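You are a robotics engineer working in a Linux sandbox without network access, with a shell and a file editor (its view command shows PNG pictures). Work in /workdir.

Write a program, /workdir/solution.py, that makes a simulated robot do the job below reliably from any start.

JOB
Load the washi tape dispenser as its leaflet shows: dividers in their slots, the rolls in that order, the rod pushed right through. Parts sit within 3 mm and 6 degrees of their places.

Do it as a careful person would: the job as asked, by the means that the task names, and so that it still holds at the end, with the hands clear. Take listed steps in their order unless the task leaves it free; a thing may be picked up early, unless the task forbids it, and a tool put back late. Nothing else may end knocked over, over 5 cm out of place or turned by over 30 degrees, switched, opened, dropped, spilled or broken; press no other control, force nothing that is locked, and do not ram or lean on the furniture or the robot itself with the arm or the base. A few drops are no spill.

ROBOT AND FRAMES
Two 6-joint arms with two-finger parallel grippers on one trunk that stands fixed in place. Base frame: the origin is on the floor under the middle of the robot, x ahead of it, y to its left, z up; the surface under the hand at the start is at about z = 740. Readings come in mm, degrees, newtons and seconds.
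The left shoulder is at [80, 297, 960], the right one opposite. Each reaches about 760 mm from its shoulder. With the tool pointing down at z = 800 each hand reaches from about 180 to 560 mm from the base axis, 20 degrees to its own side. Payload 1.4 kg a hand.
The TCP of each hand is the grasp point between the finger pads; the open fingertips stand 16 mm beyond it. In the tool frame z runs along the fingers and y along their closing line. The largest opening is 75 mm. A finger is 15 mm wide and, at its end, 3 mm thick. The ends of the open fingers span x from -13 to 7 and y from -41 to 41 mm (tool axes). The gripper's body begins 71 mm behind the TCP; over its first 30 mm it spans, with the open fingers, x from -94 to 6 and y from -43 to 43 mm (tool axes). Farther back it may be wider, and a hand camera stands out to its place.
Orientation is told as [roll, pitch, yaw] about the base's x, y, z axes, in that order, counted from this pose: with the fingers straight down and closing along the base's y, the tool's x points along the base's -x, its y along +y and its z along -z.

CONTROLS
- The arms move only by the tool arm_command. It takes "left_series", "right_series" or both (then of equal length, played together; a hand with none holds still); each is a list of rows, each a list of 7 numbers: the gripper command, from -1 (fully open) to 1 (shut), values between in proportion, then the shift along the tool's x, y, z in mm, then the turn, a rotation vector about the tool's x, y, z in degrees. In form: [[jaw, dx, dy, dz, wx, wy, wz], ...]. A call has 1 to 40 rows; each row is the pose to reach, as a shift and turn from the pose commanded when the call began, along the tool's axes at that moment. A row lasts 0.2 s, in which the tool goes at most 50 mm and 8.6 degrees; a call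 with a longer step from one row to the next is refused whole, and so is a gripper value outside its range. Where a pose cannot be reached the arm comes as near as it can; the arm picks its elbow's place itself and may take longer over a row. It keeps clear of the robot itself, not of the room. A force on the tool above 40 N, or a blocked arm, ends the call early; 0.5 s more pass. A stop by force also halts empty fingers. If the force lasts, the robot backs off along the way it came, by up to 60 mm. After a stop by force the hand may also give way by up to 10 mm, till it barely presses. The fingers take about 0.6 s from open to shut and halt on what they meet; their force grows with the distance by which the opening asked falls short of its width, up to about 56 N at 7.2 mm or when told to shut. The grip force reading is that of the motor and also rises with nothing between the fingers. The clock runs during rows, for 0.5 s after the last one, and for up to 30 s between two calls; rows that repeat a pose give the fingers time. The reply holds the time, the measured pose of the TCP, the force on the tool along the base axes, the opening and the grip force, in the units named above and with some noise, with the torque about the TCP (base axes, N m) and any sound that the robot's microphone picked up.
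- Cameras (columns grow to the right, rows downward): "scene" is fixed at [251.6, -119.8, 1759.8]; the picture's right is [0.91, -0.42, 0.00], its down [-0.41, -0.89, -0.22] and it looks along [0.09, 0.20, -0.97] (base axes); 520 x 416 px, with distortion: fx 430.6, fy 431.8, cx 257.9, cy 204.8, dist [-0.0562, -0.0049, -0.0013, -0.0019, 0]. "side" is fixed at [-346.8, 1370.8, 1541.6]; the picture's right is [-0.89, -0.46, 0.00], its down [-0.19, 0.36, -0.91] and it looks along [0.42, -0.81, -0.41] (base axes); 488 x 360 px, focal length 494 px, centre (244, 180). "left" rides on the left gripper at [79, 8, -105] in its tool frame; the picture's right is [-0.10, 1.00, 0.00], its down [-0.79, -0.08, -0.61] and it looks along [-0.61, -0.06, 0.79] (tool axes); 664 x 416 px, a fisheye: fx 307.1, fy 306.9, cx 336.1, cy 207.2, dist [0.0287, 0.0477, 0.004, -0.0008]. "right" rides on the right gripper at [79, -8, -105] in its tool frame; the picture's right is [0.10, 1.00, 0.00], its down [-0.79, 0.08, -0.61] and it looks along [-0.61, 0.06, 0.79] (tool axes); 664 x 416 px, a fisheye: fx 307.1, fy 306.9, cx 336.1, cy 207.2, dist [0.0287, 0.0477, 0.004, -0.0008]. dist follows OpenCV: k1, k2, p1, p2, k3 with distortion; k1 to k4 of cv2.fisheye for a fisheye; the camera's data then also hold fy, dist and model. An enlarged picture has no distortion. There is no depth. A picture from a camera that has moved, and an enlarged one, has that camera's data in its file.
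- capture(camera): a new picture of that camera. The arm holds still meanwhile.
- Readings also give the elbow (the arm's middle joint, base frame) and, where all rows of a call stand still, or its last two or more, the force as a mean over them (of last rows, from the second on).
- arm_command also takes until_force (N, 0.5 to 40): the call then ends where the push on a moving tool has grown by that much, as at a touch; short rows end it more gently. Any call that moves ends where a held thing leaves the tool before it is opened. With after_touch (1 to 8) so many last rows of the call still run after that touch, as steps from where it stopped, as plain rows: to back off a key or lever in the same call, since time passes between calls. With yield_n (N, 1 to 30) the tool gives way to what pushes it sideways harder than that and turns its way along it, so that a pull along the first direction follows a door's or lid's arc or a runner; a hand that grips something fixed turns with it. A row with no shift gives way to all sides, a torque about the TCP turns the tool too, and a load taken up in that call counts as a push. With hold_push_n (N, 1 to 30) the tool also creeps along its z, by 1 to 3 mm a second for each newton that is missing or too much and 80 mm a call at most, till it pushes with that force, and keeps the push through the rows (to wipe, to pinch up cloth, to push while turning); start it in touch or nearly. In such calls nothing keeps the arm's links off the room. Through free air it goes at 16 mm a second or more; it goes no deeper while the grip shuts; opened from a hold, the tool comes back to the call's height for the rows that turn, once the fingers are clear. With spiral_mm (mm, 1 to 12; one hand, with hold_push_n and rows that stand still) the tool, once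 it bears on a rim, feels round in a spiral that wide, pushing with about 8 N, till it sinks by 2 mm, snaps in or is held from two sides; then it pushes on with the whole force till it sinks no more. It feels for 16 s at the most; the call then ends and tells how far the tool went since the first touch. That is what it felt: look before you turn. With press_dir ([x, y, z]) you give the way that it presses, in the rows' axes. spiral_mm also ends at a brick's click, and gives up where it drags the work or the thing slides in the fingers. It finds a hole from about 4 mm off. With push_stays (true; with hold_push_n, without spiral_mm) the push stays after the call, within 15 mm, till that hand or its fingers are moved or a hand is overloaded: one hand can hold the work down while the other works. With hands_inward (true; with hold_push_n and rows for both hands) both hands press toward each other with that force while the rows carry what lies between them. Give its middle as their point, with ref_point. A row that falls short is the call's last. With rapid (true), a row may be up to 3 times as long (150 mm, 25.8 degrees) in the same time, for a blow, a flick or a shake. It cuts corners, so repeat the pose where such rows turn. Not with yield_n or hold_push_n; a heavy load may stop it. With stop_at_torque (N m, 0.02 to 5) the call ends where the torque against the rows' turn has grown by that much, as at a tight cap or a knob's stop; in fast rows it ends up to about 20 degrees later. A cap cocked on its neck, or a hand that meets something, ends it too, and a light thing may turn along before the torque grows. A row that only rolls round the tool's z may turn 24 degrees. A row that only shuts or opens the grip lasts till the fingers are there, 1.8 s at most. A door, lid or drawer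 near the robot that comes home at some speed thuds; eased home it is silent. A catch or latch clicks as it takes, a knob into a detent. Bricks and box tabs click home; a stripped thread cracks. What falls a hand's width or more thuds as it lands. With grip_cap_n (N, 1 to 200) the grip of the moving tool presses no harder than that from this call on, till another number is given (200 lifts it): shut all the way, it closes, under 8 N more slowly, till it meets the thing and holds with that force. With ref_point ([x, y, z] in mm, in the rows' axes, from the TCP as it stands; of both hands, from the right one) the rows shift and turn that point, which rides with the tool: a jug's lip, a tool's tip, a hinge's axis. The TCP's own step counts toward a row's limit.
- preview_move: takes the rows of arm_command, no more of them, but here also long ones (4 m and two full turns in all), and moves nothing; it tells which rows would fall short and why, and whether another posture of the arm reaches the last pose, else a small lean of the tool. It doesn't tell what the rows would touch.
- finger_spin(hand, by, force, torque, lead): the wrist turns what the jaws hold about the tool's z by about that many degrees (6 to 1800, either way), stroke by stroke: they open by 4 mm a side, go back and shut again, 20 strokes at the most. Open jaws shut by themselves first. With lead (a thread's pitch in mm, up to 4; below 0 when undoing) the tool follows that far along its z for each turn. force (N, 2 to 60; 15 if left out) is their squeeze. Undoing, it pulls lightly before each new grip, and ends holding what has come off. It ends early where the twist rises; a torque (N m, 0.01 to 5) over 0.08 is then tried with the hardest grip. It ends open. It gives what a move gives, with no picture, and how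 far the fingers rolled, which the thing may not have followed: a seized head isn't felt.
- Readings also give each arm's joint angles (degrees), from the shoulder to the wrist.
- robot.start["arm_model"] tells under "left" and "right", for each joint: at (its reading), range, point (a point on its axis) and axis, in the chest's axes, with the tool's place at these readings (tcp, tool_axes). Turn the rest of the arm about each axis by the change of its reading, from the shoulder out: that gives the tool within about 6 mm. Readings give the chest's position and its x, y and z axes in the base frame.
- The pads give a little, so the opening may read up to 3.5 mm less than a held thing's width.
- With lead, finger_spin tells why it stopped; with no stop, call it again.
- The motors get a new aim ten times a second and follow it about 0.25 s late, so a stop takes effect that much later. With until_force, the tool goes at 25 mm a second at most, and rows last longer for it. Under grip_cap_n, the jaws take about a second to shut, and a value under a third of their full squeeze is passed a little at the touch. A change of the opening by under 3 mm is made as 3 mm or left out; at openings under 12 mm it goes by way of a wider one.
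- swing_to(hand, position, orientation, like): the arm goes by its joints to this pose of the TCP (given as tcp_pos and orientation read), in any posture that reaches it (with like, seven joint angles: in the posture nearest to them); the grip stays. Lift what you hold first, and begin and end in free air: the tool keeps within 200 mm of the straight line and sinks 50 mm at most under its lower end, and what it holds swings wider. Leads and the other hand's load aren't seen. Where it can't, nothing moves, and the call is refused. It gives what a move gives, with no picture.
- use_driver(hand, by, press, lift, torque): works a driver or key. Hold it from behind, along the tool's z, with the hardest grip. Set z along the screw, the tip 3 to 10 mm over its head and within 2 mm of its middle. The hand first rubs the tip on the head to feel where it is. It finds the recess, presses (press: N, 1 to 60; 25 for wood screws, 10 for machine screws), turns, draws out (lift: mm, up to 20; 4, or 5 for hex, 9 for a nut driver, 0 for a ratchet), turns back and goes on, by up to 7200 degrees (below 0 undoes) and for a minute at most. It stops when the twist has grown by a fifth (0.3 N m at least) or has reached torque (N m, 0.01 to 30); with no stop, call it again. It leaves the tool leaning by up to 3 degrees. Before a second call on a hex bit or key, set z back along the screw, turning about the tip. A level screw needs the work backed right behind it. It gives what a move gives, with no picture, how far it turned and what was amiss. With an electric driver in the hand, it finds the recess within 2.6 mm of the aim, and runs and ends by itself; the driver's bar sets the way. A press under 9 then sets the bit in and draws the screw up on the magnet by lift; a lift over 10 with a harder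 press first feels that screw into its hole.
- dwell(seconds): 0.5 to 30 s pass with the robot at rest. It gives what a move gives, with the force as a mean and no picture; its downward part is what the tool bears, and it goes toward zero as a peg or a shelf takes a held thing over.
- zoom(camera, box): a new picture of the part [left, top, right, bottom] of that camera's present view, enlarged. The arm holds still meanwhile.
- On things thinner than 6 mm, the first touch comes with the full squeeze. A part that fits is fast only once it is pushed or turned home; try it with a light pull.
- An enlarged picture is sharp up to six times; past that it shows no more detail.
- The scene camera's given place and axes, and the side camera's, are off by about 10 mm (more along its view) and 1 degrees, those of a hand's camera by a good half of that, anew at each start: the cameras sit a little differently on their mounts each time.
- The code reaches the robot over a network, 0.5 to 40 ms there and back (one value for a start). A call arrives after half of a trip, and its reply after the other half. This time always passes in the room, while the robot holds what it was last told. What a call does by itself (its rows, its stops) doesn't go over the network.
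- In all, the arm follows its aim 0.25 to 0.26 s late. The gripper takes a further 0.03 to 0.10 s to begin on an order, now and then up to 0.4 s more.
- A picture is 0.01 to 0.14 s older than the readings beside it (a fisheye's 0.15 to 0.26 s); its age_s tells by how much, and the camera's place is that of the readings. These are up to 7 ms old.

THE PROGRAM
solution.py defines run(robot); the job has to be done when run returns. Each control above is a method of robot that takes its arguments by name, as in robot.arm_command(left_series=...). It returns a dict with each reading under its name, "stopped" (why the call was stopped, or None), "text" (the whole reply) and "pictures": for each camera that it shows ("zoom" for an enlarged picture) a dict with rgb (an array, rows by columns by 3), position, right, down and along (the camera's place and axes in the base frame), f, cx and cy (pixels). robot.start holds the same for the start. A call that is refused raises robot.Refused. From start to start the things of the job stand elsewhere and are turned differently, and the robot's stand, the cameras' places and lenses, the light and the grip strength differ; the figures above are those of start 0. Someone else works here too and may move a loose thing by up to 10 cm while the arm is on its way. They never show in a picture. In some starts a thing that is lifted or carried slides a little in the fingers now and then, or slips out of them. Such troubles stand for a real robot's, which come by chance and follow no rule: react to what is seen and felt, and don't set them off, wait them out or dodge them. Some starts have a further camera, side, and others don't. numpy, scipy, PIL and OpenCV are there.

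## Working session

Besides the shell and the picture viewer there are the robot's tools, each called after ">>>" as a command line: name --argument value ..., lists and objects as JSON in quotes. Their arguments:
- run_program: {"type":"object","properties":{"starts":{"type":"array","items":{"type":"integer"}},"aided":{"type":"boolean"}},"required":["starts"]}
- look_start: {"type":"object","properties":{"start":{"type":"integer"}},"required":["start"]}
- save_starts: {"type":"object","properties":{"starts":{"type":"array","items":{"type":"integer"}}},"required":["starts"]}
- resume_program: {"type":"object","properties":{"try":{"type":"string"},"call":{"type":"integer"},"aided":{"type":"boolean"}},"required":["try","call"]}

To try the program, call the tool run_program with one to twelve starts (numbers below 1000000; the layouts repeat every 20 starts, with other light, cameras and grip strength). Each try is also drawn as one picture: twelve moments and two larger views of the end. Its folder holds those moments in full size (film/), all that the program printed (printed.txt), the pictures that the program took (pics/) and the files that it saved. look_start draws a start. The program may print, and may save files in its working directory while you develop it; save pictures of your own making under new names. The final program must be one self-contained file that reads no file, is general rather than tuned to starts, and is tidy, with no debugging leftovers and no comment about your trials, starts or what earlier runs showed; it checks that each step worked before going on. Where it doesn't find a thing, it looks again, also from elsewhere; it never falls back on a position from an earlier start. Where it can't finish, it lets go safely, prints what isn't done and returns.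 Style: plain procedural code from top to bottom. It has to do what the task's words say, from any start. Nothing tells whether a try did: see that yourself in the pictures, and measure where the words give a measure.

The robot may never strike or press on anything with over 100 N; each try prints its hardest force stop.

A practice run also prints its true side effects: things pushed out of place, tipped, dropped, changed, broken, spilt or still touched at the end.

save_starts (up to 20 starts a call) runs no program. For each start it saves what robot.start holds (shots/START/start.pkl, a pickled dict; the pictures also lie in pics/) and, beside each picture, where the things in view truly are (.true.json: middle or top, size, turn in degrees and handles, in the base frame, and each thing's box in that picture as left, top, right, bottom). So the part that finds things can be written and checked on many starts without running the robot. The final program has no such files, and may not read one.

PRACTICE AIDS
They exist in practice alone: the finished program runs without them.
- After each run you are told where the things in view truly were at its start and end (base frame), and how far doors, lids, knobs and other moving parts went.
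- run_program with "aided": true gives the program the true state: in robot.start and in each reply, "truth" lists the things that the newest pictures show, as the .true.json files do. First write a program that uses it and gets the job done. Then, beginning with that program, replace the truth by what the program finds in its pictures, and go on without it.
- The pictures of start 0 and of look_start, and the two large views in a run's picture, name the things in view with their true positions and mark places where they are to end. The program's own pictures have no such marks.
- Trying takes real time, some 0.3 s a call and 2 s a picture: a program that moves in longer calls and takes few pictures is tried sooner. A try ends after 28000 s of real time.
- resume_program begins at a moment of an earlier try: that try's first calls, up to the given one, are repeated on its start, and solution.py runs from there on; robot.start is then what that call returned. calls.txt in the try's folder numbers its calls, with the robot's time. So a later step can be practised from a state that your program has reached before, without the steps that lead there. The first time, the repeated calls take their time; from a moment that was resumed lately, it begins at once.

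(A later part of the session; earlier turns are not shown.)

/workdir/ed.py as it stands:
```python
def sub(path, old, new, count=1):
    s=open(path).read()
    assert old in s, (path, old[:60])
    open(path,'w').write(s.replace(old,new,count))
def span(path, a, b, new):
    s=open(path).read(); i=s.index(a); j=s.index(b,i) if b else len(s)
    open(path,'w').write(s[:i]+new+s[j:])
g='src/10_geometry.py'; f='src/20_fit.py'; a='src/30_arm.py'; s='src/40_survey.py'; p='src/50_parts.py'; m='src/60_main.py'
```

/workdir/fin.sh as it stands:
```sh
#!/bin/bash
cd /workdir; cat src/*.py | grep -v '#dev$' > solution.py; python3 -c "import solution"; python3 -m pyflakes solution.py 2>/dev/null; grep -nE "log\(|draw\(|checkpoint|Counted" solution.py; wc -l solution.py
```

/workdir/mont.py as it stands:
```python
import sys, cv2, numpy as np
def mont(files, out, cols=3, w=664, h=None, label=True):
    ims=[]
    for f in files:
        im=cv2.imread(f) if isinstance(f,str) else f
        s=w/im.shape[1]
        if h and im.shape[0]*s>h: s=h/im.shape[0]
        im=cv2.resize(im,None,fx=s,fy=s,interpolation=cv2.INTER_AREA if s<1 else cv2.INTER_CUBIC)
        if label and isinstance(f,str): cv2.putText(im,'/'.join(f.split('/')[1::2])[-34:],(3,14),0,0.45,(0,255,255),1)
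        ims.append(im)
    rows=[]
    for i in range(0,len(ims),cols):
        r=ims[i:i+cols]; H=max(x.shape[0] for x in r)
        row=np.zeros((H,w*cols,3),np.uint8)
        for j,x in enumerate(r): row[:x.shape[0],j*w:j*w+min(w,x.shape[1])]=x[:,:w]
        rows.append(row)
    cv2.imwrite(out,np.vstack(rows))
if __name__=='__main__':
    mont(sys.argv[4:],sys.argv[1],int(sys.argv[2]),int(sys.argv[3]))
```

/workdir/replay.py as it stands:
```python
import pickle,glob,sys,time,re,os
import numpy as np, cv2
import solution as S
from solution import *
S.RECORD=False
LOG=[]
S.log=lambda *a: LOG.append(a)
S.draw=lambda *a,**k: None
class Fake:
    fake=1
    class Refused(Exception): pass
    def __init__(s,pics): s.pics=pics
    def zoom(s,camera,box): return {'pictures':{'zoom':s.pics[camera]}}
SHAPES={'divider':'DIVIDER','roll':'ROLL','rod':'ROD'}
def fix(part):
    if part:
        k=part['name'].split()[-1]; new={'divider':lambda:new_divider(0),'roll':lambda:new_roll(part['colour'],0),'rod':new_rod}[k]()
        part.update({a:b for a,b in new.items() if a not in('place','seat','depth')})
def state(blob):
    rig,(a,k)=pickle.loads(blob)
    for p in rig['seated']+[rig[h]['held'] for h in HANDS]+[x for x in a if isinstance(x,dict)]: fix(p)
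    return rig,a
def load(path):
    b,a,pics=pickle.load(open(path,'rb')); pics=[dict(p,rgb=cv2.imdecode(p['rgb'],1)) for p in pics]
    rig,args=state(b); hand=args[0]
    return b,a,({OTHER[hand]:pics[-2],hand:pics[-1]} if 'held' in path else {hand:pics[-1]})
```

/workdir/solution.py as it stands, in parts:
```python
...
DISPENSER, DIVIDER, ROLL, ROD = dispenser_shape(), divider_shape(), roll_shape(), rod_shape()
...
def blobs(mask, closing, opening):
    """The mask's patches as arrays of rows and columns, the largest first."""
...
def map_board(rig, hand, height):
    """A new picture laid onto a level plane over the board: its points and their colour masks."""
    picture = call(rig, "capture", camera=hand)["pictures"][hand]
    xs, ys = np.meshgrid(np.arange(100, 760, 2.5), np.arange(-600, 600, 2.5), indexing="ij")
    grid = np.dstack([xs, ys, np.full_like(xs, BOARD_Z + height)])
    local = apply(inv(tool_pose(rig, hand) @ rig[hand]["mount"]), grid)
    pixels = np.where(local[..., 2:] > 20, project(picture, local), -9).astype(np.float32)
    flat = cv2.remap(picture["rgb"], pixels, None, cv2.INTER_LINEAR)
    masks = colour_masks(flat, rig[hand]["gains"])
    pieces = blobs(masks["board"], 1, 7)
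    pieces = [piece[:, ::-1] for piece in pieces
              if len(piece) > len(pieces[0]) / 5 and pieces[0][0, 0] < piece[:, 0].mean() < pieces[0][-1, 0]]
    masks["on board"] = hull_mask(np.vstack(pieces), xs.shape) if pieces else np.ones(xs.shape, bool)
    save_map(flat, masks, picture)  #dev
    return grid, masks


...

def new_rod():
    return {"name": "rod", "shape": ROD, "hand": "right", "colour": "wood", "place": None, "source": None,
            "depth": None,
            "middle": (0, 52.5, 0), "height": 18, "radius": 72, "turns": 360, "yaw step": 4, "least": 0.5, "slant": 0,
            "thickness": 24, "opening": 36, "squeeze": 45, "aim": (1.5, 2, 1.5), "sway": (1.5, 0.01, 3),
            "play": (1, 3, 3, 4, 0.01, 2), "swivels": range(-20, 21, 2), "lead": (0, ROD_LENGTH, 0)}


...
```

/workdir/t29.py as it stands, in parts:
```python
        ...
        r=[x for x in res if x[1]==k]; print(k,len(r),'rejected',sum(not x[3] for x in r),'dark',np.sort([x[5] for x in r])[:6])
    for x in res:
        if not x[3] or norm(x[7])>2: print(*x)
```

View /tmp/a.png

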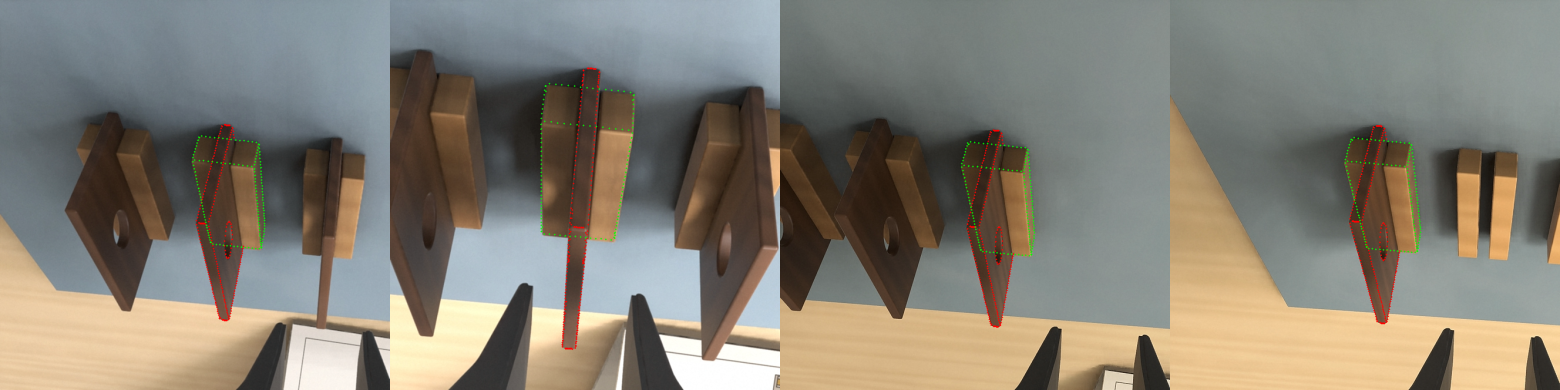

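```bash
cd /workdir && grep -l "152.35" runs/03*/log.txt; sed -i "s/    for x in res:/    print('div shares',np.sort([x[4] for x in res if x[1]=='divider' and x[3]])[:12])\n    for x in res:/; s/if not x\[3\] or norm(x\[7\])>2: print/if not x[3] or (x[2]<6 and norm(x[6])>3.5) or norm(x[6])>12: print/" t29.py; python3 t29.py; cat > t31.py <<'EOF'
import glob,cv2,numpy as np
import solution as S
from multiprocessing import Pool
def one(f):
    cv2.setNumThreads(1)
    im=cv2.imread(f)[:,:,::-1]; flat=im[:im.shape[0]//2]; lower=im[im.shape[0]//2:].astype(int)
    board=np.abs(lower-(0,90,110)).max(2)<28
    P=S.blobs(board,1,7)
    if not P: return f,0,0,None
    big=[p for p in P if len(p)>len(P[0])/5]
    keep=[p for p in big if P[0][0,0]<p[:,0].mean()<P[0][-1,0]]
    return f,len(big),len(keep),[(len(p),*p.mean(0).round().astype(int).tolist()) for p in big]
if __name__=='__main__':
    r=Pool(2).map(one,sorted(glob.glob('runs/03[02378]*/o*_map.jpg'))); print(len(r),'maps; with several pieces',sum(x[1]>1 for x in r))
    for x in r:
        if x[1]>1: print(x)
EOF
python3 t31.py | head -30
```

```text
runs/032_start79/log.txt
divider 366 rejected 6 dark [0 0 0 0 0 0]
roll 384 rejected 2 dark [0 0 0 0 0 0]
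rod 151 rejected 0 dark [0.79 0.8  0.82 0.83 0.84 0.84]
div shares [0.58 0.59 0.59 0.61 0.62 0.63 0.63 0.64 0.64 0.64 0.65 0.66]
029_start63/r009_s divider 5 True 0.73 0 [ 3.4  1.9 -2.5] [ 0.7  0.  -0.4]
030_start71/r121_s roll 5 False 0.4 0 [-3.3  1.6  4.5] [-3.3  1.6  4.5]
030_start71/r127_s roll 5 False 0.34 0 [1.2 2.5 0.4] [1.2 2.5 0.4]
030_start73/r192_s rod 20 True 0.86 0.9 [-11.6   5.8   0. ] [ 0.  0. -0.]
032_start79/r166_s rod 20 True 0.66 0.86 [ -0.4 -30.2   1.5] [-0.  -0.4 -0.1]
032_start79/r167_s rod 5 True 0.87 0.94 [-0.1 -6.9 -1. ] [-0.  0. -0.]
035_start95/r010_s divider 5 True 0.7 0 [ 3.7  0.4 -3.2] [-5.  -0.   2.4]
035_start95/r023_s divider 5 True 0.69 0 [ 7.4  0.5 -5.3] [ 0.2  0.  -0.1]
037_start99/r014_s divider 5 True 0.62 0 [-1.7 -0.9 -6.4] [-1.7 -0.9 -6.4]
037_start99/r017_s divider 20 False 0.43 0 [-16.9  -1.6 -18.7] [-16.9  -1.6 -18.7]
037_start99/r020_s divider 20 False 0.35 0 [ 6.  -1.8 -1. ] [ 6.  -1.8 -1. ]
037_start99/r023_s divider 20 False 0.36 0 [ -9.9  -1.  -14.6] [ -9.9  -1.  -14.6]
037_start99/r026_s divider 20 False 0.45 0 [-14.3  -1.6 -22.9] [-14.3  -1.6 -22.9]
037_start99/r029_s divider 20 False 0.36 0 [-11.   -1.  -12.5] [-11.   -1.  -12.5]
038_start63/r066_s divider 5 False 0.34 0 [2.9 1.9 1.3] [2.9 1.9 1.3]
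340 maps; with several pieces 108
('runs/030_start68/o004_map.jpg', 2, 1, [(16353, 115, 185), (4791, 218, 410)])
('runs/030_start68/o032_map.jpg', 2, 1, [(16377, 114, 184), (5028, 218, 410)])
('runs/030_start68/o055_map.jpg', 2, 1, [(16234, 114, 184), (4739, 218, 409)])
('runs/030_start68/o168_map.jpg', 2, 1, [(17531, 115, 188), (5251, 218, 414)])
('runs/030_start69/o002_map.jpg', 2, 1, [(12698, 144, 238), (2552, 217, 434)])
('runs/030_start70/o001_map.jpg', 2, 1, [(13734, 93, 249), (3800, 162, 464)])
('runs/030_start70/o002_map.jpg', 3, 1, [(6729, 127, 213), (2153, 179, 403), (1441, 240, 462)])
('runs/030_start70/o003_map.jpg', 2, 1, [(16725, 90, 220), (4947, 198, 438)])
('runs/030_start70/o009_map.jpg', 2, 1, [(5882, 129, 255), (4981, 190, 443)])
('runs/030_start70/o010_map.jpg', 3, 1, [(3941, 132, 280), (2399, 197, 469), (1992, 183, 411)])
('runs/030_start70/o011_map.jpg', 2, 1, [(14802, 97, 214), (4770, 199, 437)])
('runs/030_start70/o015_map.jpg', 3, 2, [(13174, 83, 189), (3007, 130, 280), (2914, 189, 405)])
('runs/030_start70/o041_map.jpg', 3, 2, [(13364, 84, 190), (2939, 130, 278), (2846, 188, 399)])
('runs/030_start70/o064_map.jpg', 3, 2, [(13389, 83, 191), (2986, 129, 280), (2872, 188, 404)])
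('runs/030_start70/o087_map.jpg', 2, 1, [(17714, 91, 231), (4591, 180, 451)])
('runs/030_start70/o104_map.jpg', 2, 1, [(17814, 91, 231), (4741, 179, 451)])
('runs/030_start70/o121_map.jpg', 2, 1, [(18251, 92, 233), (4780, 181, 450)])
('runs/030_start70/o140_map.jpg', 2, 1, [(18835, 92, 234), (4652, 180, 451)])
('runs/030_start70/o167_map.jpg', 3, 2, [(13829, 84, 189), (3442, 129, 286), (2954, 191, 409)])
('runs/030_start71/o004_map.jpg', 2, 2, [(13059, 85, 227), (3063, 128, 321)])
('runs/030_start71/o029_map.jpg', 2, 2, [(13325, 86, 229), (3081, 128, 323)])
('runs/030_start71/o177_map.jpg', 2, 2, [(13746, 87, 227), (3553, 126, 329)])
('runs/030_start72/o002_map.jpg', 2, 1, [(14308, 124, 236), (3038, 228, 418)])
('runs/030_start73/o004_map.jpg', 2, 1, [(12898, 160, 218), (2662, 240, 424)])
('runs/030_start73/o188_map.jpg', 2, 1, [(9183, 175, 262), (2865, 238, 439)])
('runs/030_start73/o190_map.jpg', 3, 2, [(14225, 148, 221), (3240, 236, 434), (3094, 185, 318)])
('runs/032_start74/o004_map.jpg', 2, 1, [(14807, 138, 241), (3004, 225, 440)])
('runs/032_start77/o004_map.jpg', 2, 1, [(15404, 119, 225), (3201, 213, 431)])
('runs/032_start77/o027_map.jpg', 2, 1, [(15698, 120, 224), (3708, 212, 432)])Exception ignored on flushing sys.stdout:
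BrokenPipeError: [Errno 32] Broken pipe
```

```bash
cd /workdir && python3 - <<'EOF'
import t31,glob
from multiprocessing import Pool
r=Pool(2).map(t31.one,sorted(glob.glob('runs/03[023578]*/o*_map.jpg')))
print('cloth largest'); [print(x) for x in r if x[1] and x[3][0][2]>375]
print('small piece dropped or cloth kept')
for x in r:
    if x[1]>1:
        cloth=sum(p[2]>375 for p in x[3])
        if x[1]-x[2]!=cloth: print(x)
EOF
```

```text
cloth largest
('runs/037_start99/o002_map.jpg', 2, 2, [(5527, 217, 438), (3882, 164, 290)])
('runs/038_start99/o002_map.jpg', 2, 2, [(5461, 217, 438), (3907, 164, 289)])
small piece dropped or cloth kept
('runs/037_start99/o002_map.jpg', 2, 2, [(5527, 217, 438), (3882, 164, 290)])
('runs/037_start99/o005_map.jpg', 3, 1, [(4359, 152, 225), (3935, 235, 424), (1555, 204, 360)])
('runs/038_start95/o002_map.jpg', 2, 1, [(16743, 84, 261), (4265, 213, 311)])
('runs/038_start95/o084_map.jpg', 2, 1, [(15135, 84, 257), (5034, 220, 340)])
('runs/038_start95/o102_map.jpg', 2, 1, [(15505, 84, 257), (5094, 219, 340)])
('runs/038_start95/o122_map.jpg', 2, 1, [(18415, 90, 272), (4986, 219, 341)])
('runs/038_start95/o140_map.jpg', 2, 1, [(18843, 91, 273), (4911, 219, 341)])
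('runs/038_start99/o002_map.jpg', 2, 2, [(5461, 217, 438), (3907, 164, 289)])
('runs/038_start99/o005_map.jpg', 3, 1, [(4381, 153, 226), (3980, 234, 425), (1503, 205, 360)])
('runs/038_start99/o010_map.jpg', 3, 1, [(11709, 134, 251), (6114, 202, 446), (2578, 243, 102)])
```

```bash
cd /workdir && python3 - <<'EOF'
from ed import *
span(p,'def new_rod():','            "thickness": 24','''def new_rod():
    return {"name": "rod", "shape": ROD, "hand": "right", "colour": "wood", "place": None, "source": None,
            "depth": None, "middle": (0, 52.5, 0), "height": 18, "radius": 72, "turns": 360, "yaw step": 4,
            "least": 0.5, "slant": 0,
''')
sub(s,'''    """A new picture laid onto a level plane over the board: its points and their colour masks."""
''','''    """A new picture laid onto a level plane over the board: its points and their colour masks.

    Things may cut the board into pieces, but these lie side by side; other bluish patches are left out.
    """
''')
EOF
./fin.sh && diff final_v2.py solution.py; awk 'length>120' solution.py; cp solution.py final_v3.py; cp -r src src_v9
```

```text
1511 solution.py
178a179,187
> def standing_shape(shape):
>     """The shape of a part as it stands on the board, where a holder hides a divider's foot."""
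>     if shape is not DIVIDER:
>         return shape
>     holder = new_shape()
>     add_solid(holder, box_corners((-22, 22), (-11, 11), (-1, 13)))
>     return dict(shape, solids=shape["solids"] + holder["solids"])
> 
> 
435,436c444,445
< def locate(views, shape, guess, spread, screens, trials, span, keep=4):
<     """Slide each trial pose over the first view, refine the best ones, and give the winner."""
---
> def locate(views, shape, guess, spread, screens, trials, span, keep=4, toll=0.0):
>     """Slide each trial pose over the first view and refine the best ones. Each mm from the guess costs a toll."""
439c448,449
<     return max((refine(views, shape, pose, guess, spread, screens) for pose in starts), key=lambda fit: fit[1])
---
>     fits = [refine(views, shape, pose, guess, spread, screens) for pose in starts]
>     return max(fits, key=lambda fit: fit[1] - toll * norm((fit[0] - guess)[:3, 3]))
731c741,742
<     masks["dark wood"] = masks["wood"] & (value < 0.8 * bright)
---
>     masks["dark"] = value < 0.8 * bright
>     masks["dark wood"] = masks["wood"] & masks["dark"]
752c763,766
<     """A new picture laid onto a level plane over the board: its points and their colour masks."""
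---
>     """A new picture laid onto a level plane over the board: its points and their colour masks.
> 
>     Things may cut the board into pieces, but these lie side by side; other bluish patches are left out.
>     """
761c775,776
<     pieces = [piece[:, ::-1] for piece in pieces if len(piece) > len(pieces[0]) / 5]
---
>     pieces = [piece[:, ::-1] for piece in pieces
>               if len(piece) > len(pieces[0]) / 5 and pieces[0][0, 0] < piece[:, 0].mean() < pieces[0][-1, 0]]
842,843c857,858
<     """Whether what the view shows at this pose has the part's colour; only rolls can be mixed up."""
<     if part["shape"] is not ROLL:
---
>     """Whether the view shows the right colour at this pose: rolls can be mixed up, and so can the rod's two ends."""
>     if part["shape"] is DIVIDER:
846c861,864
<     inside = hull_mask(project(view["lens"], apply(inv(view["pose"]) @ pose, ROLL["corners"])), masks["pink"].shape)
---
>     corners = ROLL["corners"] if part["shape"] is ROLL else box_corners((-7, 7), (-17, -3), (-7, 7))
>     inside = hull_mask(project(view["lens"], apply(inv(view["pose"]) @ pose, corners)), masks["dark"].shape)
>     if part["shape"] is ROD:
>         return (masks["dark"] & inside).sum() > inside.sum() / 2
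852c870
<     eye, shape, slid = view["pose"][:3, 3], part["shape"], []
---
>     eye, shape, slid = view["pose"][:3, 3], standing_shape(part["shape"]), []
887c905
<     for x, y, z in ((-65, 200, 205), (0, 260, 205), (-90, 120, 205), (-60, 320, 190)):
---
>     for x, y, z in ((-85, 200, 205), (0, 260, 205), (-120, 120, 205), (-60, 320, 190)):
938a957
> #   source: its pose by the arm's readings when it was last gripped
939a959
> #   least, slant: the share of its edges that a fit has to meet, and from how far aside it is first looked at
946c966
<     return {"name": "divider", "shape": DIVIDER, "hand": "right", "colour": "dark wood", "place": None,
---
>     return {"name": "divider", "shape": DIVIDER, "hand": "right", "colour": "dark wood", "place": None, "source": None,
948c968
<             "middle": (0, 0, 24), "height": 24, "radius": 28, "turns": 180, "yaw step": 10,
---
>             "middle": (0, 0, 24), "height": 24, "radius": 28, "turns": 180, "yaw step": 10, "least": 0.5, "slant": 40,
954c974
<     return {"name": colour + " roll", "shape": ROLL, "hand": "left", "colour": colour, "place": None,
---
>     return {"name": colour + " roll", "shape": ROLL, "hand": "left", "colour": colour, "place": None, "source": None,
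956c976
<             "middle": (0, 0, 0), "height": 23, "radius": 25, "turns": 180, "yaw step": 10,
---
>             "middle": (0, 0, 0), "height": 23, "radius": 25, "turns": 180, "yaw step": 10, "least": 0.43, "slant": 0,
962,963c982,984
<     return {"name": "rod", "shape": ROD, "hand": "right", "colour": "wood", "place": None, "depth": None,
<             "middle": (0, 52.5, 0), "height": 18, "radius": 72, "turns": 360, "yaw step": 4,
---
>     return {"name": "rod", "shape": ROD, "hand": "right", "colour": "wood", "place": None, "source": None,
>             "depth": None, "middle": (0, 52.5, 0), "height": 18, "radius": 72, "turns": 360, "yaw step": 4,
>             "least": 0.5, "slant": 0,
1032c1053
< def bring(rig, hand, place):
---
> def bring(rig, hand, place, span=30):
1035c1056
<     watch(rig, hand, 30)
---
>     watch(rig, hand, span)
1054d1074
<     screens, least = screens_for(rig, part), 0.5
1056,1060c1076,1081
<         view, least = without_stripes(view), 0.43
<     trials = swings(view, guess, (-4, 0, 4) if span > 6 else [0], 1 + np.linspace(-span, span, 7) / 140)
<     sway = np.multiply(part["sway"], 2 if span > 6 else 1)
<     pose, share = locate([view], part["shape"], guess, (span, span, span, *sway), screens, trials, span)
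<     if share < least or not right_colour(rig, hand, view, part, pose):
---
>         view = without_stripes(view)
>     turns, looseness, toll = ((-4, 0, 4), 2, 0.003) if span > 6 else ([0], 1, 0.02)
>     trials = swings(view, guess, turns, 1 + np.linspace(-span, span, 7) / 140)
>     spread, screens = np.r_[span, span, span, np.multiply(part["sway"], looseness)], screens_for(rig, part)
>     pose, share = locate([view], standing_shape(part["shape"]), guess, spread, screens, trials, span, toll=toll)
>     if share < part["least"] or not right_colour(rig, hand, view, part, pose):
1078c1099,1100
<     rig[hand].update(held=part, grip=grip, source=read_pose(rig, hand) @ grip)
---
>     part["source"] = read_pose(rig, hand) @ grip
>     rig[hand].update(held=part, grip=grip)
1085c1107
<     travel(rig, hand, rig["dispenser"] @ part["place"] @ grasp @ step(z=-65))
---
>     travel(rig, hand, rig["dispenser"] @ part["place"] @ grasp @ step(0, -outward(hand) * part["slant"], -65))
1123c1145
<     seen = share > 0.4 and right_colour(rig, hand, views[0], part, pose)
---
>     seen = share > part["least"] and right_colour(rig, hand, views[0], part, pose)
1357c1379
<     bring(rig, "right", shifted(rod_at(-22, spin), (0, 0, 50)))
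---
>     bring(rig, "right", shifted(rod_at(-22, spin), (0, 0, 50)), 10)
1425c1447,1448
<     part, goal = rig[hand]["held"], rig[hand]["source"] @ inv(rig[hand]["grip"])
---
>     part = rig[hand]["held"]
>     goal = part["source"] @ inv(rig[hand]["grip"])
1444c1467
<             if attempt and (holders or part["shape"] is ROD):
---
>             if attempt and (holders or part["source"] is None or part["shape"] is ROD):
```

>>> run_program --starts '[111,112,113,114,115,116,117,118,119,120,121,122]'

```text
start 111: the program ran to its end; ended at 599 s after 567 calls; force stops 0; side effects: none; picture: runs/039_start111/film.png
truly, at the start (base frame, mm): wooden divider middle [384.0, -154.0, 772.0], turned -90.0 degrees; wooden divider middle [384.0, -194.0, 772.0], turned -90.0 degrees; wooden divider middle [384.0, -234.0, 772.0], turned -90.0 degrees; pink washi roll middle [354.0, 242.0, 771.0], turned 0.0 degrees; yellow washi roll middle [354.0, 346.0, 771.0], turned 0.0 degrees; green washi roll middle [354.0, 190.0, 771.0], turned 0.0 degrees; blue washi roll middle [354.0, 294.0, 771.0], turned 0.0 degrees; knobbed rod middle [249.0, -191.0, 766.0], turned 1.0 degrees; tape dispenser middle [350.0, 66.0, 776.0], turned -90.0 degrees; tape project board middle [334.0, 46.0, 753.0], turned -90.0 degrees; dispenser leaflet middle [627.0, 141.0, 873.0], turned -96.0 degrees
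truly, at the end (base frame, mm): wooden divider middle [370.0, 32.0, 780.0], turned -92.0 degrees; wooden divider middle [372.0, 90.0, 780.0], turned -92.0 degrees; wooden divider middle [371.0, 61.0, 780.0], turned -92.0 degrees; pink washi roll middle [373.0, 104.0, 785.0], turned -2.0 degrees; yellow washi roll middle [371.0, 75.0, 785.0], turned 5.0 degrees; green washi roll middle [369.0, 45.0, 785.0], turned -3.0 degrees; blue washi roll middle [369.0, 18.0, 785.0], turned 177.0 degrees; knobbed rod middle [370.0, 48.0, 785.0], turned -2.0 degrees; tape dispenser middle [357.0, 61.0, 776.0], turned -92.0 degrees; tape project board middle [336.0, 45.0, 753.0], turned -90.0 degrees; dispenser leaflet middle [627.0, 141.0, 873.0], turned -96.0 degrees
Done: the dispenser holds its dividers, the rolls pink, yellow, green, blue and the rod.

start 112: the program ran to its end; ended at 590 s after 577 calls; force stops 0; side effects: none; picture: runs/039_start112/film.png
truly, at the start (base frame, mm): wooden divider middle [484.0, -254.0, 772.0], turned -90.0 degrees; wooden divider middle [484.0, -294.0, 772.0], turned -90.0 degrees; wooden divider middle [484.0, -334.0, 772.0], turned -90.0 degrees; pink washi roll middle [454.0, 142.0, 771.0], turned 0.0 degrees; yellow washi roll middle [454.0, 246.0, 771.0], turned 0.0 degrees; green washi roll middle [454.0, 90.0, 771.0], turned 0.0 degrees; blue washi roll middle [454.0, 194.0, 771.0], turned 0.0 degrees; knobbed rod middle [349.0, -291.0, 766.0], turned 1.0 degrees; tape project board middle [434.0, -54.0, 753.0], turned -90.0 degrees; tape dispenser middle [450.0, -34.0, 776.0], turned -90.0 degrees; dispenser leaflet middle [716.0, -25.0, 873.0], turned -86.0 degrees
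truly, at the end (base frame, mm): wooden divider middle [473.0, -13.0, 780.0], turned -91.0 degrees; wooden divider middle [471.0, -70.0, 780.0], turned -91.0 degrees; wooden divider middle [472.0, -41.0, 780.0], turned -91.0 degrees; pink washi roll middle [473.0, 4.0, 785.0], turned -1.0 degrees; yellow washi roll middle [471.0, -25.0, 785.0], turned -1.0 degrees; green washi roll middle [471.0, -55.0, 785.0], turned -1.0 degrees; blue washi roll middle [471.0, -84.0, 785.0], turned 179.0 degrees; knobbed rod middle [471.0, -54.0, 785.0], turned -1.0 degrees; tape project board middle [436.0, -55.0, 753.0], turned -90.0 degrees; tape dispenser middle [458.0, -41.0, 776.0], turned -91.0 degrees; dispenser leaflet middle [716.0, -25.0, 873.0], turned -86.0 degrees
Setting the green roll failed: the green roll is not to be seen in the fingers.
Done: the dispenser holds its dividers, the rolls pink, yellow, green, blue and the rod.

start 113: the program ran to its end; ended at 517 s after 509 calls; force stops 0; side effects: none; picture: runs/039_start113/film.png
truly, at the start (base frame, mm): wooden divider middle [534.0, -204.0, 772.0], turned -90.0 degrees; wooden divider middle [534.0, -244.0, 772.0], turned -90.0 degrees; wooden divider middle [534.0, -284.0, 772.0], turned -90.0 degrees; pink washi roll middle [504.0, 192.0, 771.0], turned 0.0 degrees; yellow washi roll middle [504.0, 296.0, 771.0], turned 0.0 degrees; green washi roll middle [504.0, 140.0, 771.0], turned 0.0 degrees; blue washi roll middle [504.0, 244.0, 771.0], turned 0.0 degrees; knobbed rod middle [399.0, -241.0, 766.0], turned 1.0 degrees
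truly, at the end (base frame, mm): wooden divider middle [519.0, -19.0, 780.0], turned -92.0 degrees; wooden divider middle [520.0, 10.0, 780.0], turned -92.0 degrees; wooden divider middle [521.0, 39.0, 780.0], turned -92.0 degrees; pink washi roll middle [521.0, 53.0, 785.0], turned -1.0 degrees; yellow washi roll middle [520.0, 23.0, 785.0], turned -2.0 degrees; green washi roll middle [518.0, -6.0, 785.0], turned -2.0 degrees; blue washi roll middle [518.0, -34.0, 785.0], turned -2.0 degrees; knobbed rod middle [519.0, -3.0, 785.0], turned 180.0 degrees
Done: the dispenser holds its dividers, the rolls pink, yellow, green, blue and the rod.

start 114: the program ran to its end; ended at 520 s after 504 calls; force stops 0; side effects: none; picture: runs/039_start114/film.png
truly, at the start (base frame, mm): wooden divider middle [484.0, -154.0, 772.0], turned -90.0 degrees; wooden divider middle [484.0, -194.0, 772.0], turned -90.0 degrees; wooden divider middle [484.0, -234.0, 772.0], turned -90.0 degrees; pink washi roll middle [454.0, 242.0, 771.0], turned 0.0 degrees; yellow washi roll middle [454.0, 346.0, 771.0], turned 0.0 degrees; green washi roll middle [454.0, 190.0, 771.0], turned 0.0 degrees; blue washi roll middle [454.0, 294.0, 771.0], turned 0.0 degrees; knobbed rod middle [349.0, -191.0, 766.0], turned 1.0 degrees; tape dispenser middle [450.0, 66.0, 776.0], turned -90.0 degrees; tape project board middle [434.0, 46.0, 753.0], turned -90.0 degrees; dispenser leaflet middle [731.0, 153.0, 873.0], turned -94.0 degrees
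truly, at the end (base frame, mm): wooden divider middle [469.0, 31.0, 780.0], turned -92.0 degrees; wooden divider middle [470.0, 59.0, 780.0], turned -92.0 degrees; wooden divider middle [471.0, 88.0, 780.0], turned -92.0 degrees; pink washi roll middle [471.0, 102.0, 785.0], turned -1.0 degrees; yellow washi roll middle [470.0, 73.0, 785.0], turned -2.0 degrees; green washi roll middle [469.0, 44.0, 785.0], turned -1.0 degrees; blue washi roll middle [469.0, 16.0, 785.0], turned -2.0 degrees; knobbed rod middle [469.0, 47.0, 785.0], turned -179.0 degrees; tape dispenser middle [456.0, 60.0, 776.0], turned -92.0 degrees; tape project board middle [435.0, 45.0, 753.0], turned -90.0 degrees; dispenser leaflet middle [731.0, 153.0, 873.0], turned -94.0 degrees
Done: the dispenser holds its dividers, the rolls pink, yellow, green, blue and the rod.

start 115: the program ran to its end; ended at 498 s after 483 calls; force stops 0; side effects: none; picture: runs/039_start115/film.png
truly, at the start (base frame, mm): wooden divider middle [384.0, -154.0, 772.0], turned -90.0 degrees; wooden divider middle [384.0, -194.0, 772.0], turned -90.0 degrees; wooden divider middle [384.0, -234.0, 772.0], turned -90.0 degrees; pink washi roll middle [354.0, 242.0, 771.0], turned 0.0 degrees; yellow washi roll middle [354.0, 346.0, 771.0], turned 0.0 degrees; green washi roll middle [354.0, 190.0, 771.0], turned 0.0 degrees; blue washi roll middle [354.0, 294.0, 771.0], turned 0.0 degrees; knobbed rod middle [249.0, -191.0, 766.0], turned 1.0 degrees; tape dispenser middle [350.0, 66.0, 776.0], turned -90.0 degrees; tape project board middle [334.0, 46.0, 753.0], turned -90.0 degrees; dispenser leaflet middle [648.0, 142.0, 873.0], turned -85.0 degrees
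truly, at the end (base frame, mm): wooden divider middle [369.0, 59.0, 780.0], turned -92.0 degrees; wooden divider middle [370.0, 88.0, 780.0], turned -92.0 degrees; wooden divider middle [368.0, 30.0, 780.0], turned -92.0 degrees; pink washi roll middle [370.0, 102.0, 785.0], turned -2.0 degrees; yellow washi roll middle [368.0, 73.0, 785.0], turned -3.0 degrees; green washi roll middle [368.0, 43.0, 785.0], turned -2.0 degrees; blue washi roll middle [367.0, 16.0, 785.0], turned -2.0 degrees; knobbed rod middle [368.0, 47.0, 785.0], turned 178.0 degrees; tape dispenser middle [354.0, 60.0, 776.0], turned -92.0 degrees; tape project board middle [335.0, 44.0, 753.0], turned -90.0 degrees; dispenser leaflet middle [648.0, 142.0, 873.0], turned -85.0 degrees
Done: the dispenser holds its dividers, the rolls pink, yellow, green, blue and the rod.

start 116: the program ran to its end; ended at 546 s after 514 calls; force stops 0; side effects: none; picture: runs/039_start116/film.png
truly, at the start (base frame, mm): wooden divider middle [384.0, -104.0, 772.0], turned -90.0 degrees; wooden divider middle [384.0, -144.0, 772.0], turned -90.0 degrees; wooden divider middle [384.0, -184.0, 772.0], turned -90.0 degrees; pink washi roll middle [354.0, 292.0, 771.0], turned 0.0 degrees; yellow washi roll middle [354.0, 396.0, 771.0], turned 0.0 degrees; green washi roll middle [354.0, 240.0, 771.0], turned 0.0 degrees; blue washi roll middle [354.0, 344.0, 771.0], turned 0.0 degrees; knobbed rod middle [249.0, -141.0, 766.0], turned 1.0 degrees; tape dispenser middle [350.0, 116.0, 776.0], turned -90.0 degrees; tape project board middle [334.0, 96.0, 753.0], turned -90.0 degrees; dispenser leaflet middle [644.0, 177.0, 873.0], turned -76.0 degrees
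truly, at the end (base frame, mm): wooden divider middle [372.0, 137.0, 780.0], turned -92.0 degrees; wooden divider middle [370.0, 108.0, 780.0], turned -92.0 degrees; wooden divider middle [369.0, 79.0, 780.0], turned -92.0 degrees; pink washi roll middle [372.0, 150.0, 785.0], turned 177.0 degrees; yellow washi roll middle [370.0, 122.0, 785.0], turned -2.0 degrees; green washi roll middle [370.0, 95.0, 785.0], turned -2.0 degrees; blue washi roll middle [368.0, 65.0, 785.0], turned 178.0 degrees; knobbed rod middle [369.0, 96.0, 785.0], turned 178.0 degrees; tape dispenser middle [356.0, 109.0, 776.0], turned -92.0 degrees; tape project board middle [336.0, 94.0, 753.0], turned -90.0 degrees; dispenser leaflet middle [644.0, 177.0, 873.0], turned -76.0 degrees
Done: the dispenser holds its dividers, the rolls pink, yellow, green, blue and the rod.

start 117: the program ran to its end; ended at 556 s after 548 calls; force stops 0; side effects: none; picture: runs/039_start117/film.png
truly, at the start (base frame, mm): wooden divider middle [434.0, -204.0, 772.0], turned -90.0 degrees; wooden divider middle [434.0, -244.0, 772.0], turned -90.0 degrees; wooden divider middle [434.0, -284.0, 772.0], turned -90.0 degrees; pink washi roll middle [404.0, 192.0, 771.0], turned 0.0 degrees; yellow washi roll middle [404.0, 296.0, 771.0], turned 0.0 degrees; green washi roll middle [404.0, 140.0, 771.0], turned 0.0 degrees; blue washi roll middle [404.0, 244.0, 771.0], turned 0.0 degrees; knobbed rod middle [299.0, -241.0, 766.0], turned 1.0 degrees; tape dispenser middle [400.0, 16.0, 776.0], turned -90.0 degrees; tape project board middle [384.0, -4.0, 753.0], turned -90.0 degrees
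truly, at the end (base frame, mm): wooden divider middle [418.0, -20.0, 780.0], turned -93.0 degrees; wooden divider middle [420.0, 37.0, 780.0], turned -93.0 degrees; wooden divider middle [419.0, 9.0, 780.0], turned -93.0 degrees; pink washi roll middle [421.0, 52.0, 785.0], turned -3.0 degrees; yellow washi roll middle [419.0, 23.0, 785.0], turned -2.0 degrees; green washi roll middle [419.0, -5.0, 785.0], turned -3.0 degrees; blue washi roll middle [417.0, -34.0, 785.0], turned 178.0 degrees; knobbed rod middle [418.0, -3.0, 785.0], turned -149.0 degrees; tape dispenser middle [405.0, 10.0, 776.0], turned -93.0 degrees; tape project board middle [385.0, -6.0, 753.0], turned -90.0 degrees
Done: the dispenser holds its dividers, the rolls pink, yellow, green, blue and the rod.

start 118: the program ran to its end; ended at 549 s after 574 calls; force stops 0; side effects: none; picture: runs/039_start118/film.png
truly, at the start (base frame, mm): wooden divider middle [484.0, -154.0, 772.0], turned -90.0 degrees; wooden divider middle [484.0, -194.0, 772.0], turned -90.0 degrees; wooden divider middle [484.0, -234.0, 772.0], turned -90.0 degrees; pink washi roll middle [454.0, 242.0, 771.0], turned 0.0 degrees; yellow washi roll middle [454.0, 346.0, 771.0], turned 0.0 degrees; green washi roll middle [454.0, 190.0, 771.0], turned 0.0 degrees; blue washi roll middle [454.0, 294.0, 771.0], turned 0.0 degrees; knobbed rod middle [349.0, -191.0, 766.0], turned 1.0 degrees; tape dispenser middle [450.0, 66.0, 776.0], turned -90.0 degrees; tape project board middle [434.0, 46.0, 753.0], turned -90.0 degrees
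truly, at the end (base frame, mm): wooden divider middle [469.0, 31.0, 780.0], turned -92.0 degrees; wooden divider middle [470.0, 89.0, 780.0], turned -92.0 degrees; wooden divider middle [470.0, 59.0, 780.0], turned -92.0 degrees; pink washi roll middle [470.0, 101.0, 785.0], turned -2.0 degrees; yellow washi roll middle [469.0, 73.0, 785.0], turned 178.0 degrees; green washi roll middle [469.0, 44.0, 785.0], turned -3.0 degrees; blue washi roll middle [468.0, 17.0, 785.0], turned -2.0 degrees; knobbed rod middle [469.0, 47.0, 785.0], turned 179.0 degrees; tape dispenser middle [455.0, 60.0, 776.0], turned -92.0 degrees; tape project board middle [435.0, 44.0, 753.0], turned -90.0 degrees
Done: the dispenser holds its dividers, the rolls pink, yellow, green, blue and the rod.

start 119: the program ran to its end; ended at 607 s after 517 calls; force stops 0; side effects: none; picture: runs/039_start119/film.png
truly, at the start (base frame, mm): wooden divider middle [484.0, -254.0, 772.0], turned -90.0 degrees; wooden divider middle [484.0, -294.0, 772.0], turned -90.0 degrees; wooden divider middle [484.0, -334.0, 772.0], turned -90.0 degrees; pink washi roll middle [454.0, 142.0, 771.0], turned 0.0 degrees; yellow washi roll middle [454.0, 246.0, 771.0], turned 0.0 degrees; green washi roll middle [454.0, 90.0, 771.0], turned 0.0 degrees; blue washi roll middle [454.0, 194.0, 771.0], turned 0.0 degrees; knobbed rod middle [349.0, -291.0, 766.0], turned 1.0 degrees; painting cloth middle [661.0, 457.0, 760.0], its own corners [[643.0, 454.0, 741.0], [602.0, 376.0, 747.0], [706.0, 427.0, 741.0], [756.0, 563.0, 758.0]], 29% lying open
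truly, at the end (base frame, mm): wooden divider middle [470.0, -71.0, 780.0], turned -92.0 degrees; wooden divider middle [472.0, -14.0, 780.0], turned -92.0 degrees; wooden divider middle [471.0, -42.0, 780.0], turned -92.0 degrees; pink washi roll middle [472.0, 0.0, 785.0], turned -2.0 degrees; yellow washi roll middle [471.0, -27.0, 785.0], turned 178.0 degrees; green washi roll middle [470.0, -56.0, 785.0], turned -3.0 degrees; blue washi roll middle [469.0, -86.0, 785.0], turned -2.0 degrees; knobbed rod middle [470.0, -55.0, 785.0], turned 178.0 degrees
Done: the dispenser holds its dividers, the rolls pink, yellow, green, blue and the rod.

start 120: the program ran to its end; ended at 550 s after 529 calls; force stops 0; side effects: none; picture: runs/039_start120/film.png
truly, at the start (base frame, mm): wooden divider middle [384.0, -154.0, 772.0], turned -90.0 degrees; wooden divider middle [384.0, -194.0, 772.0], turned -90.0 degrees; wooden divider middle [384.0, -234.0, 772.0], turned -90.0 degrees; pink washi roll middle [354.0, 242.0, 771.0], turned 0.0 degrees; yellow washi roll middle [354.0, 346.0, 771.0], turned 0.0 degrees; green washi roll middle [354.0, 190.0, 771.0], turned 0.0 degrees; blue washi roll middle [354.0, 294.0, 771.0], turned 0.0 degrees; knobbed rod middle [249.0, -191.0, 766.0], turned 1.0 degrees; tape project board middle [334.0, 46.0, 753.0], turned -90.0 degrees; tape dispenser middle [350.0, 66.0, 776.0], turned -90.0 degrees; dispenser leaflet middle [655.0, -1.0, 873.0], turned -101.0 degrees
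truly, at the end (base frame, mm): wooden divider middle [372.0, 89.0, 780.0], turned -92.0 degrees; wooden divider middle [371.0, 60.0, 780.0], turned -92.0 degrees; wooden divider middle [370.0, 31.0, 780.0], turned -92.0 degrees; pink washi roll middle [372.0, 103.0, 785.0], turned -2.0 degrees; yellow washi roll middle [371.0, 74.0, 785.0], turned -2.0 degrees; green washi roll middle [370.0, 45.0, 785.0], turned -2.0 degrees; blue washi roll middle [369.0, 17.0, 785.0], turned -2.0 degrees; knobbed rod middle [370.0, 48.0, 785.0], turned 178.0 degrees; tape project board middle [336.0, 45.0, 753.0], turned -90.0 degrees; tape dispenser middle [357.0, 61.0, 776.0], turned -92.0 degrees; dispenser leaflet middle [655.0, -1.0, 873.0], turned -101.0 degrees
Done: the dispenser holds its dividers, the rolls pink, yellow, green, blue and the rod.

start 121: the program ran to its end; ended at 526 s after 518 calls; force stops 0; side effects: none; picture: runs/039_start121/film.png
truly, at the start (base frame, mm): wooden divider middle [434.0, -204.0, 772.0], turned -90.0 degrees; wooden divider middle [434.0, -244.0, 772.0], turned -90.0 degrees; wooden divider middle [434.0, -284.0, 772.0], turned -90.0 degrees; pink washi roll middle [404.0, 192.0, 771.0], turned 0.0 degrees; yellow washi roll middle [404.0, 296.0, 771.0], turned 0.0 degrees; green washi roll middle [404.0, 140.0, 771.0], turned 0.0 degrees; blue washi roll middle [404.0, 244.0, 771.0], turned 0.0 degrees; knobbed rod middle [299.0, -241.0, 766.0], turned 1.0 degrees; tape project board middle [384.0, -4.0, 753.0], turned -90.0 degrees; tape dispenser middle [400.0, 16.0, 776.0], turned -90.0 degrees; dispenser leaflet middle [663.0, 2.0, 873.0], turned -93.0 degrees; painting cloth middle [611.0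, 507.0, 760.0], its own corners [[593.0, 504.0, 741.0], [552.0, 426.0, 747.0], [656.0, 477.0, 741.0], [706.0, 613.0, 758.0]], 29% lying open
truly, at the end (base frame, mm): wooden divider middle [421.0, 41.0, 780.0], turned -92.0 degrees; wooden divider middle [420.0, 12.0, 780.0], turned -92.0 degrees; wooden divider middle [419.0, -16.0, 780.0], turned -92.0 degrees; pink washi roll middle [421.0, 56.0, 785.0], turned 178.0 degrees; yellow washi roll middle [420.0, 27.0, 785.0], turned 179.0 degrees; green washi roll middle [419.0, -3.0, 785.0], turned 178.0 degrees; blue washi roll middle [419.0, -29.0, 785.0], turned -1.0 degrees; knobbed rod middle [419.0, 0.0, 785.0], turned 179.0 degrees; tape project board middle [385.0, -5.0, 753.0], turned -90.0 degrees; tape dispenser middle [406.0, 13.0, 776.0], turned -92.0 degrees; dispenser leaflet middle [663.0, 2.0, 873.0], turned -93.0 degrees; painting cloth middle [611.0, 507.0, 760.0], its own corners [[593.0, 504.0, 741.0], [552.0, 426.0, 747.0], [656.0, 477.0, 741.0], [706.0, 613.0, 758.0]], 29% lying open
Done: the dispenser holds its dividers, the rolls pink, yellow, green, blue and the rod.

start 122: the program ran to its end; ended at 521 s after 525 calls; force stops 0; side effects: none; picture: runs/039_start122/film.png
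truly, at the start (base frame, mm): wooden divider middle [484.0, -154.0, 772.0], turned -90.0 degrees; wooden divider middle [484.0, -194.0, 772.0], turned -90.0 degrees; wooden divider middle [484.0, -234.0, 772.0], turned -90.0 degrees; pink washi roll middle [454.0, 242.0, 771.0], turned 0.0 degrees; yellow washi roll middle [454.0, 346.0, 771.0], turned 0.0 degrees; green washi roll middle [454.0, 190.0, 771.0], turned 0.0 degrees; blue washi roll middle [454.0, 294.0, 771.0], turned 0.0 degrees; knobbed rod middle [349.0, -191.0, 766.0], turned 1.0 degrees; tape dispenser middle [450.0, 66.0, 776.0], turned -90.0 degrees; tape project board middle [434.0, 46.0, 753.0], turned -90.0 degrees
truly, at the end (base frame, mm): wooden divider middle [469.0, 31.0, 780.0], turned -92.0 degrees; wooden divider middle [470.0, 60.0, 780.0], turned -92.0 degrees; wooden divider middle [471.0, 89.0, 780.0], turned -92.0 degrees; pink washi roll middle [471.0, 104.0, 785.0], turned -2.0 degrees; yellow washi roll middle [470.0, 74.0, 785.0], turned -2.0 degrees; green washi roll middle [470.0, 45.0, 785.0], turned -2.0 degrees; blue washi roll middle [468.0, 17.0, 785.0], turned -2.0 degrees; knobbed rod middle [469.0, 47.0, 785.0], turned 178.0 degrees; tape dispenser middle [455.0, 60.0, 776.0], turned -92.0 degrees; tape project board middle [435.0, 45.0, 753.0], turned -90.0 degrees
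Done: the dispenser holds its dividers, the rolls pink, yellow, green, blue and the rod.
```

```bash
cd /workdir && cmp solution.py final_v3.py && for s in 111 117; do ls runs/039_start$s/pics/*.png | tail -3; done; python3 mont.py /tmp/a.png 2 760 $(ls runs/039_start111/pics/*zoom.png | tail -2) $(ls runs/039_start117/pics/*zoom.png | tail -2)
```

```text
runs/039_start111/pics/609_zoom.png
runs/039_start111/pics/611_zoom.png
runs/039_start111/pics/612_zoom.png
runs/039_start117/pics/589_zoom.png
runs/039_start117/pics/591_zoom.png
runs/039_start117/pics/592_zoom.png
```

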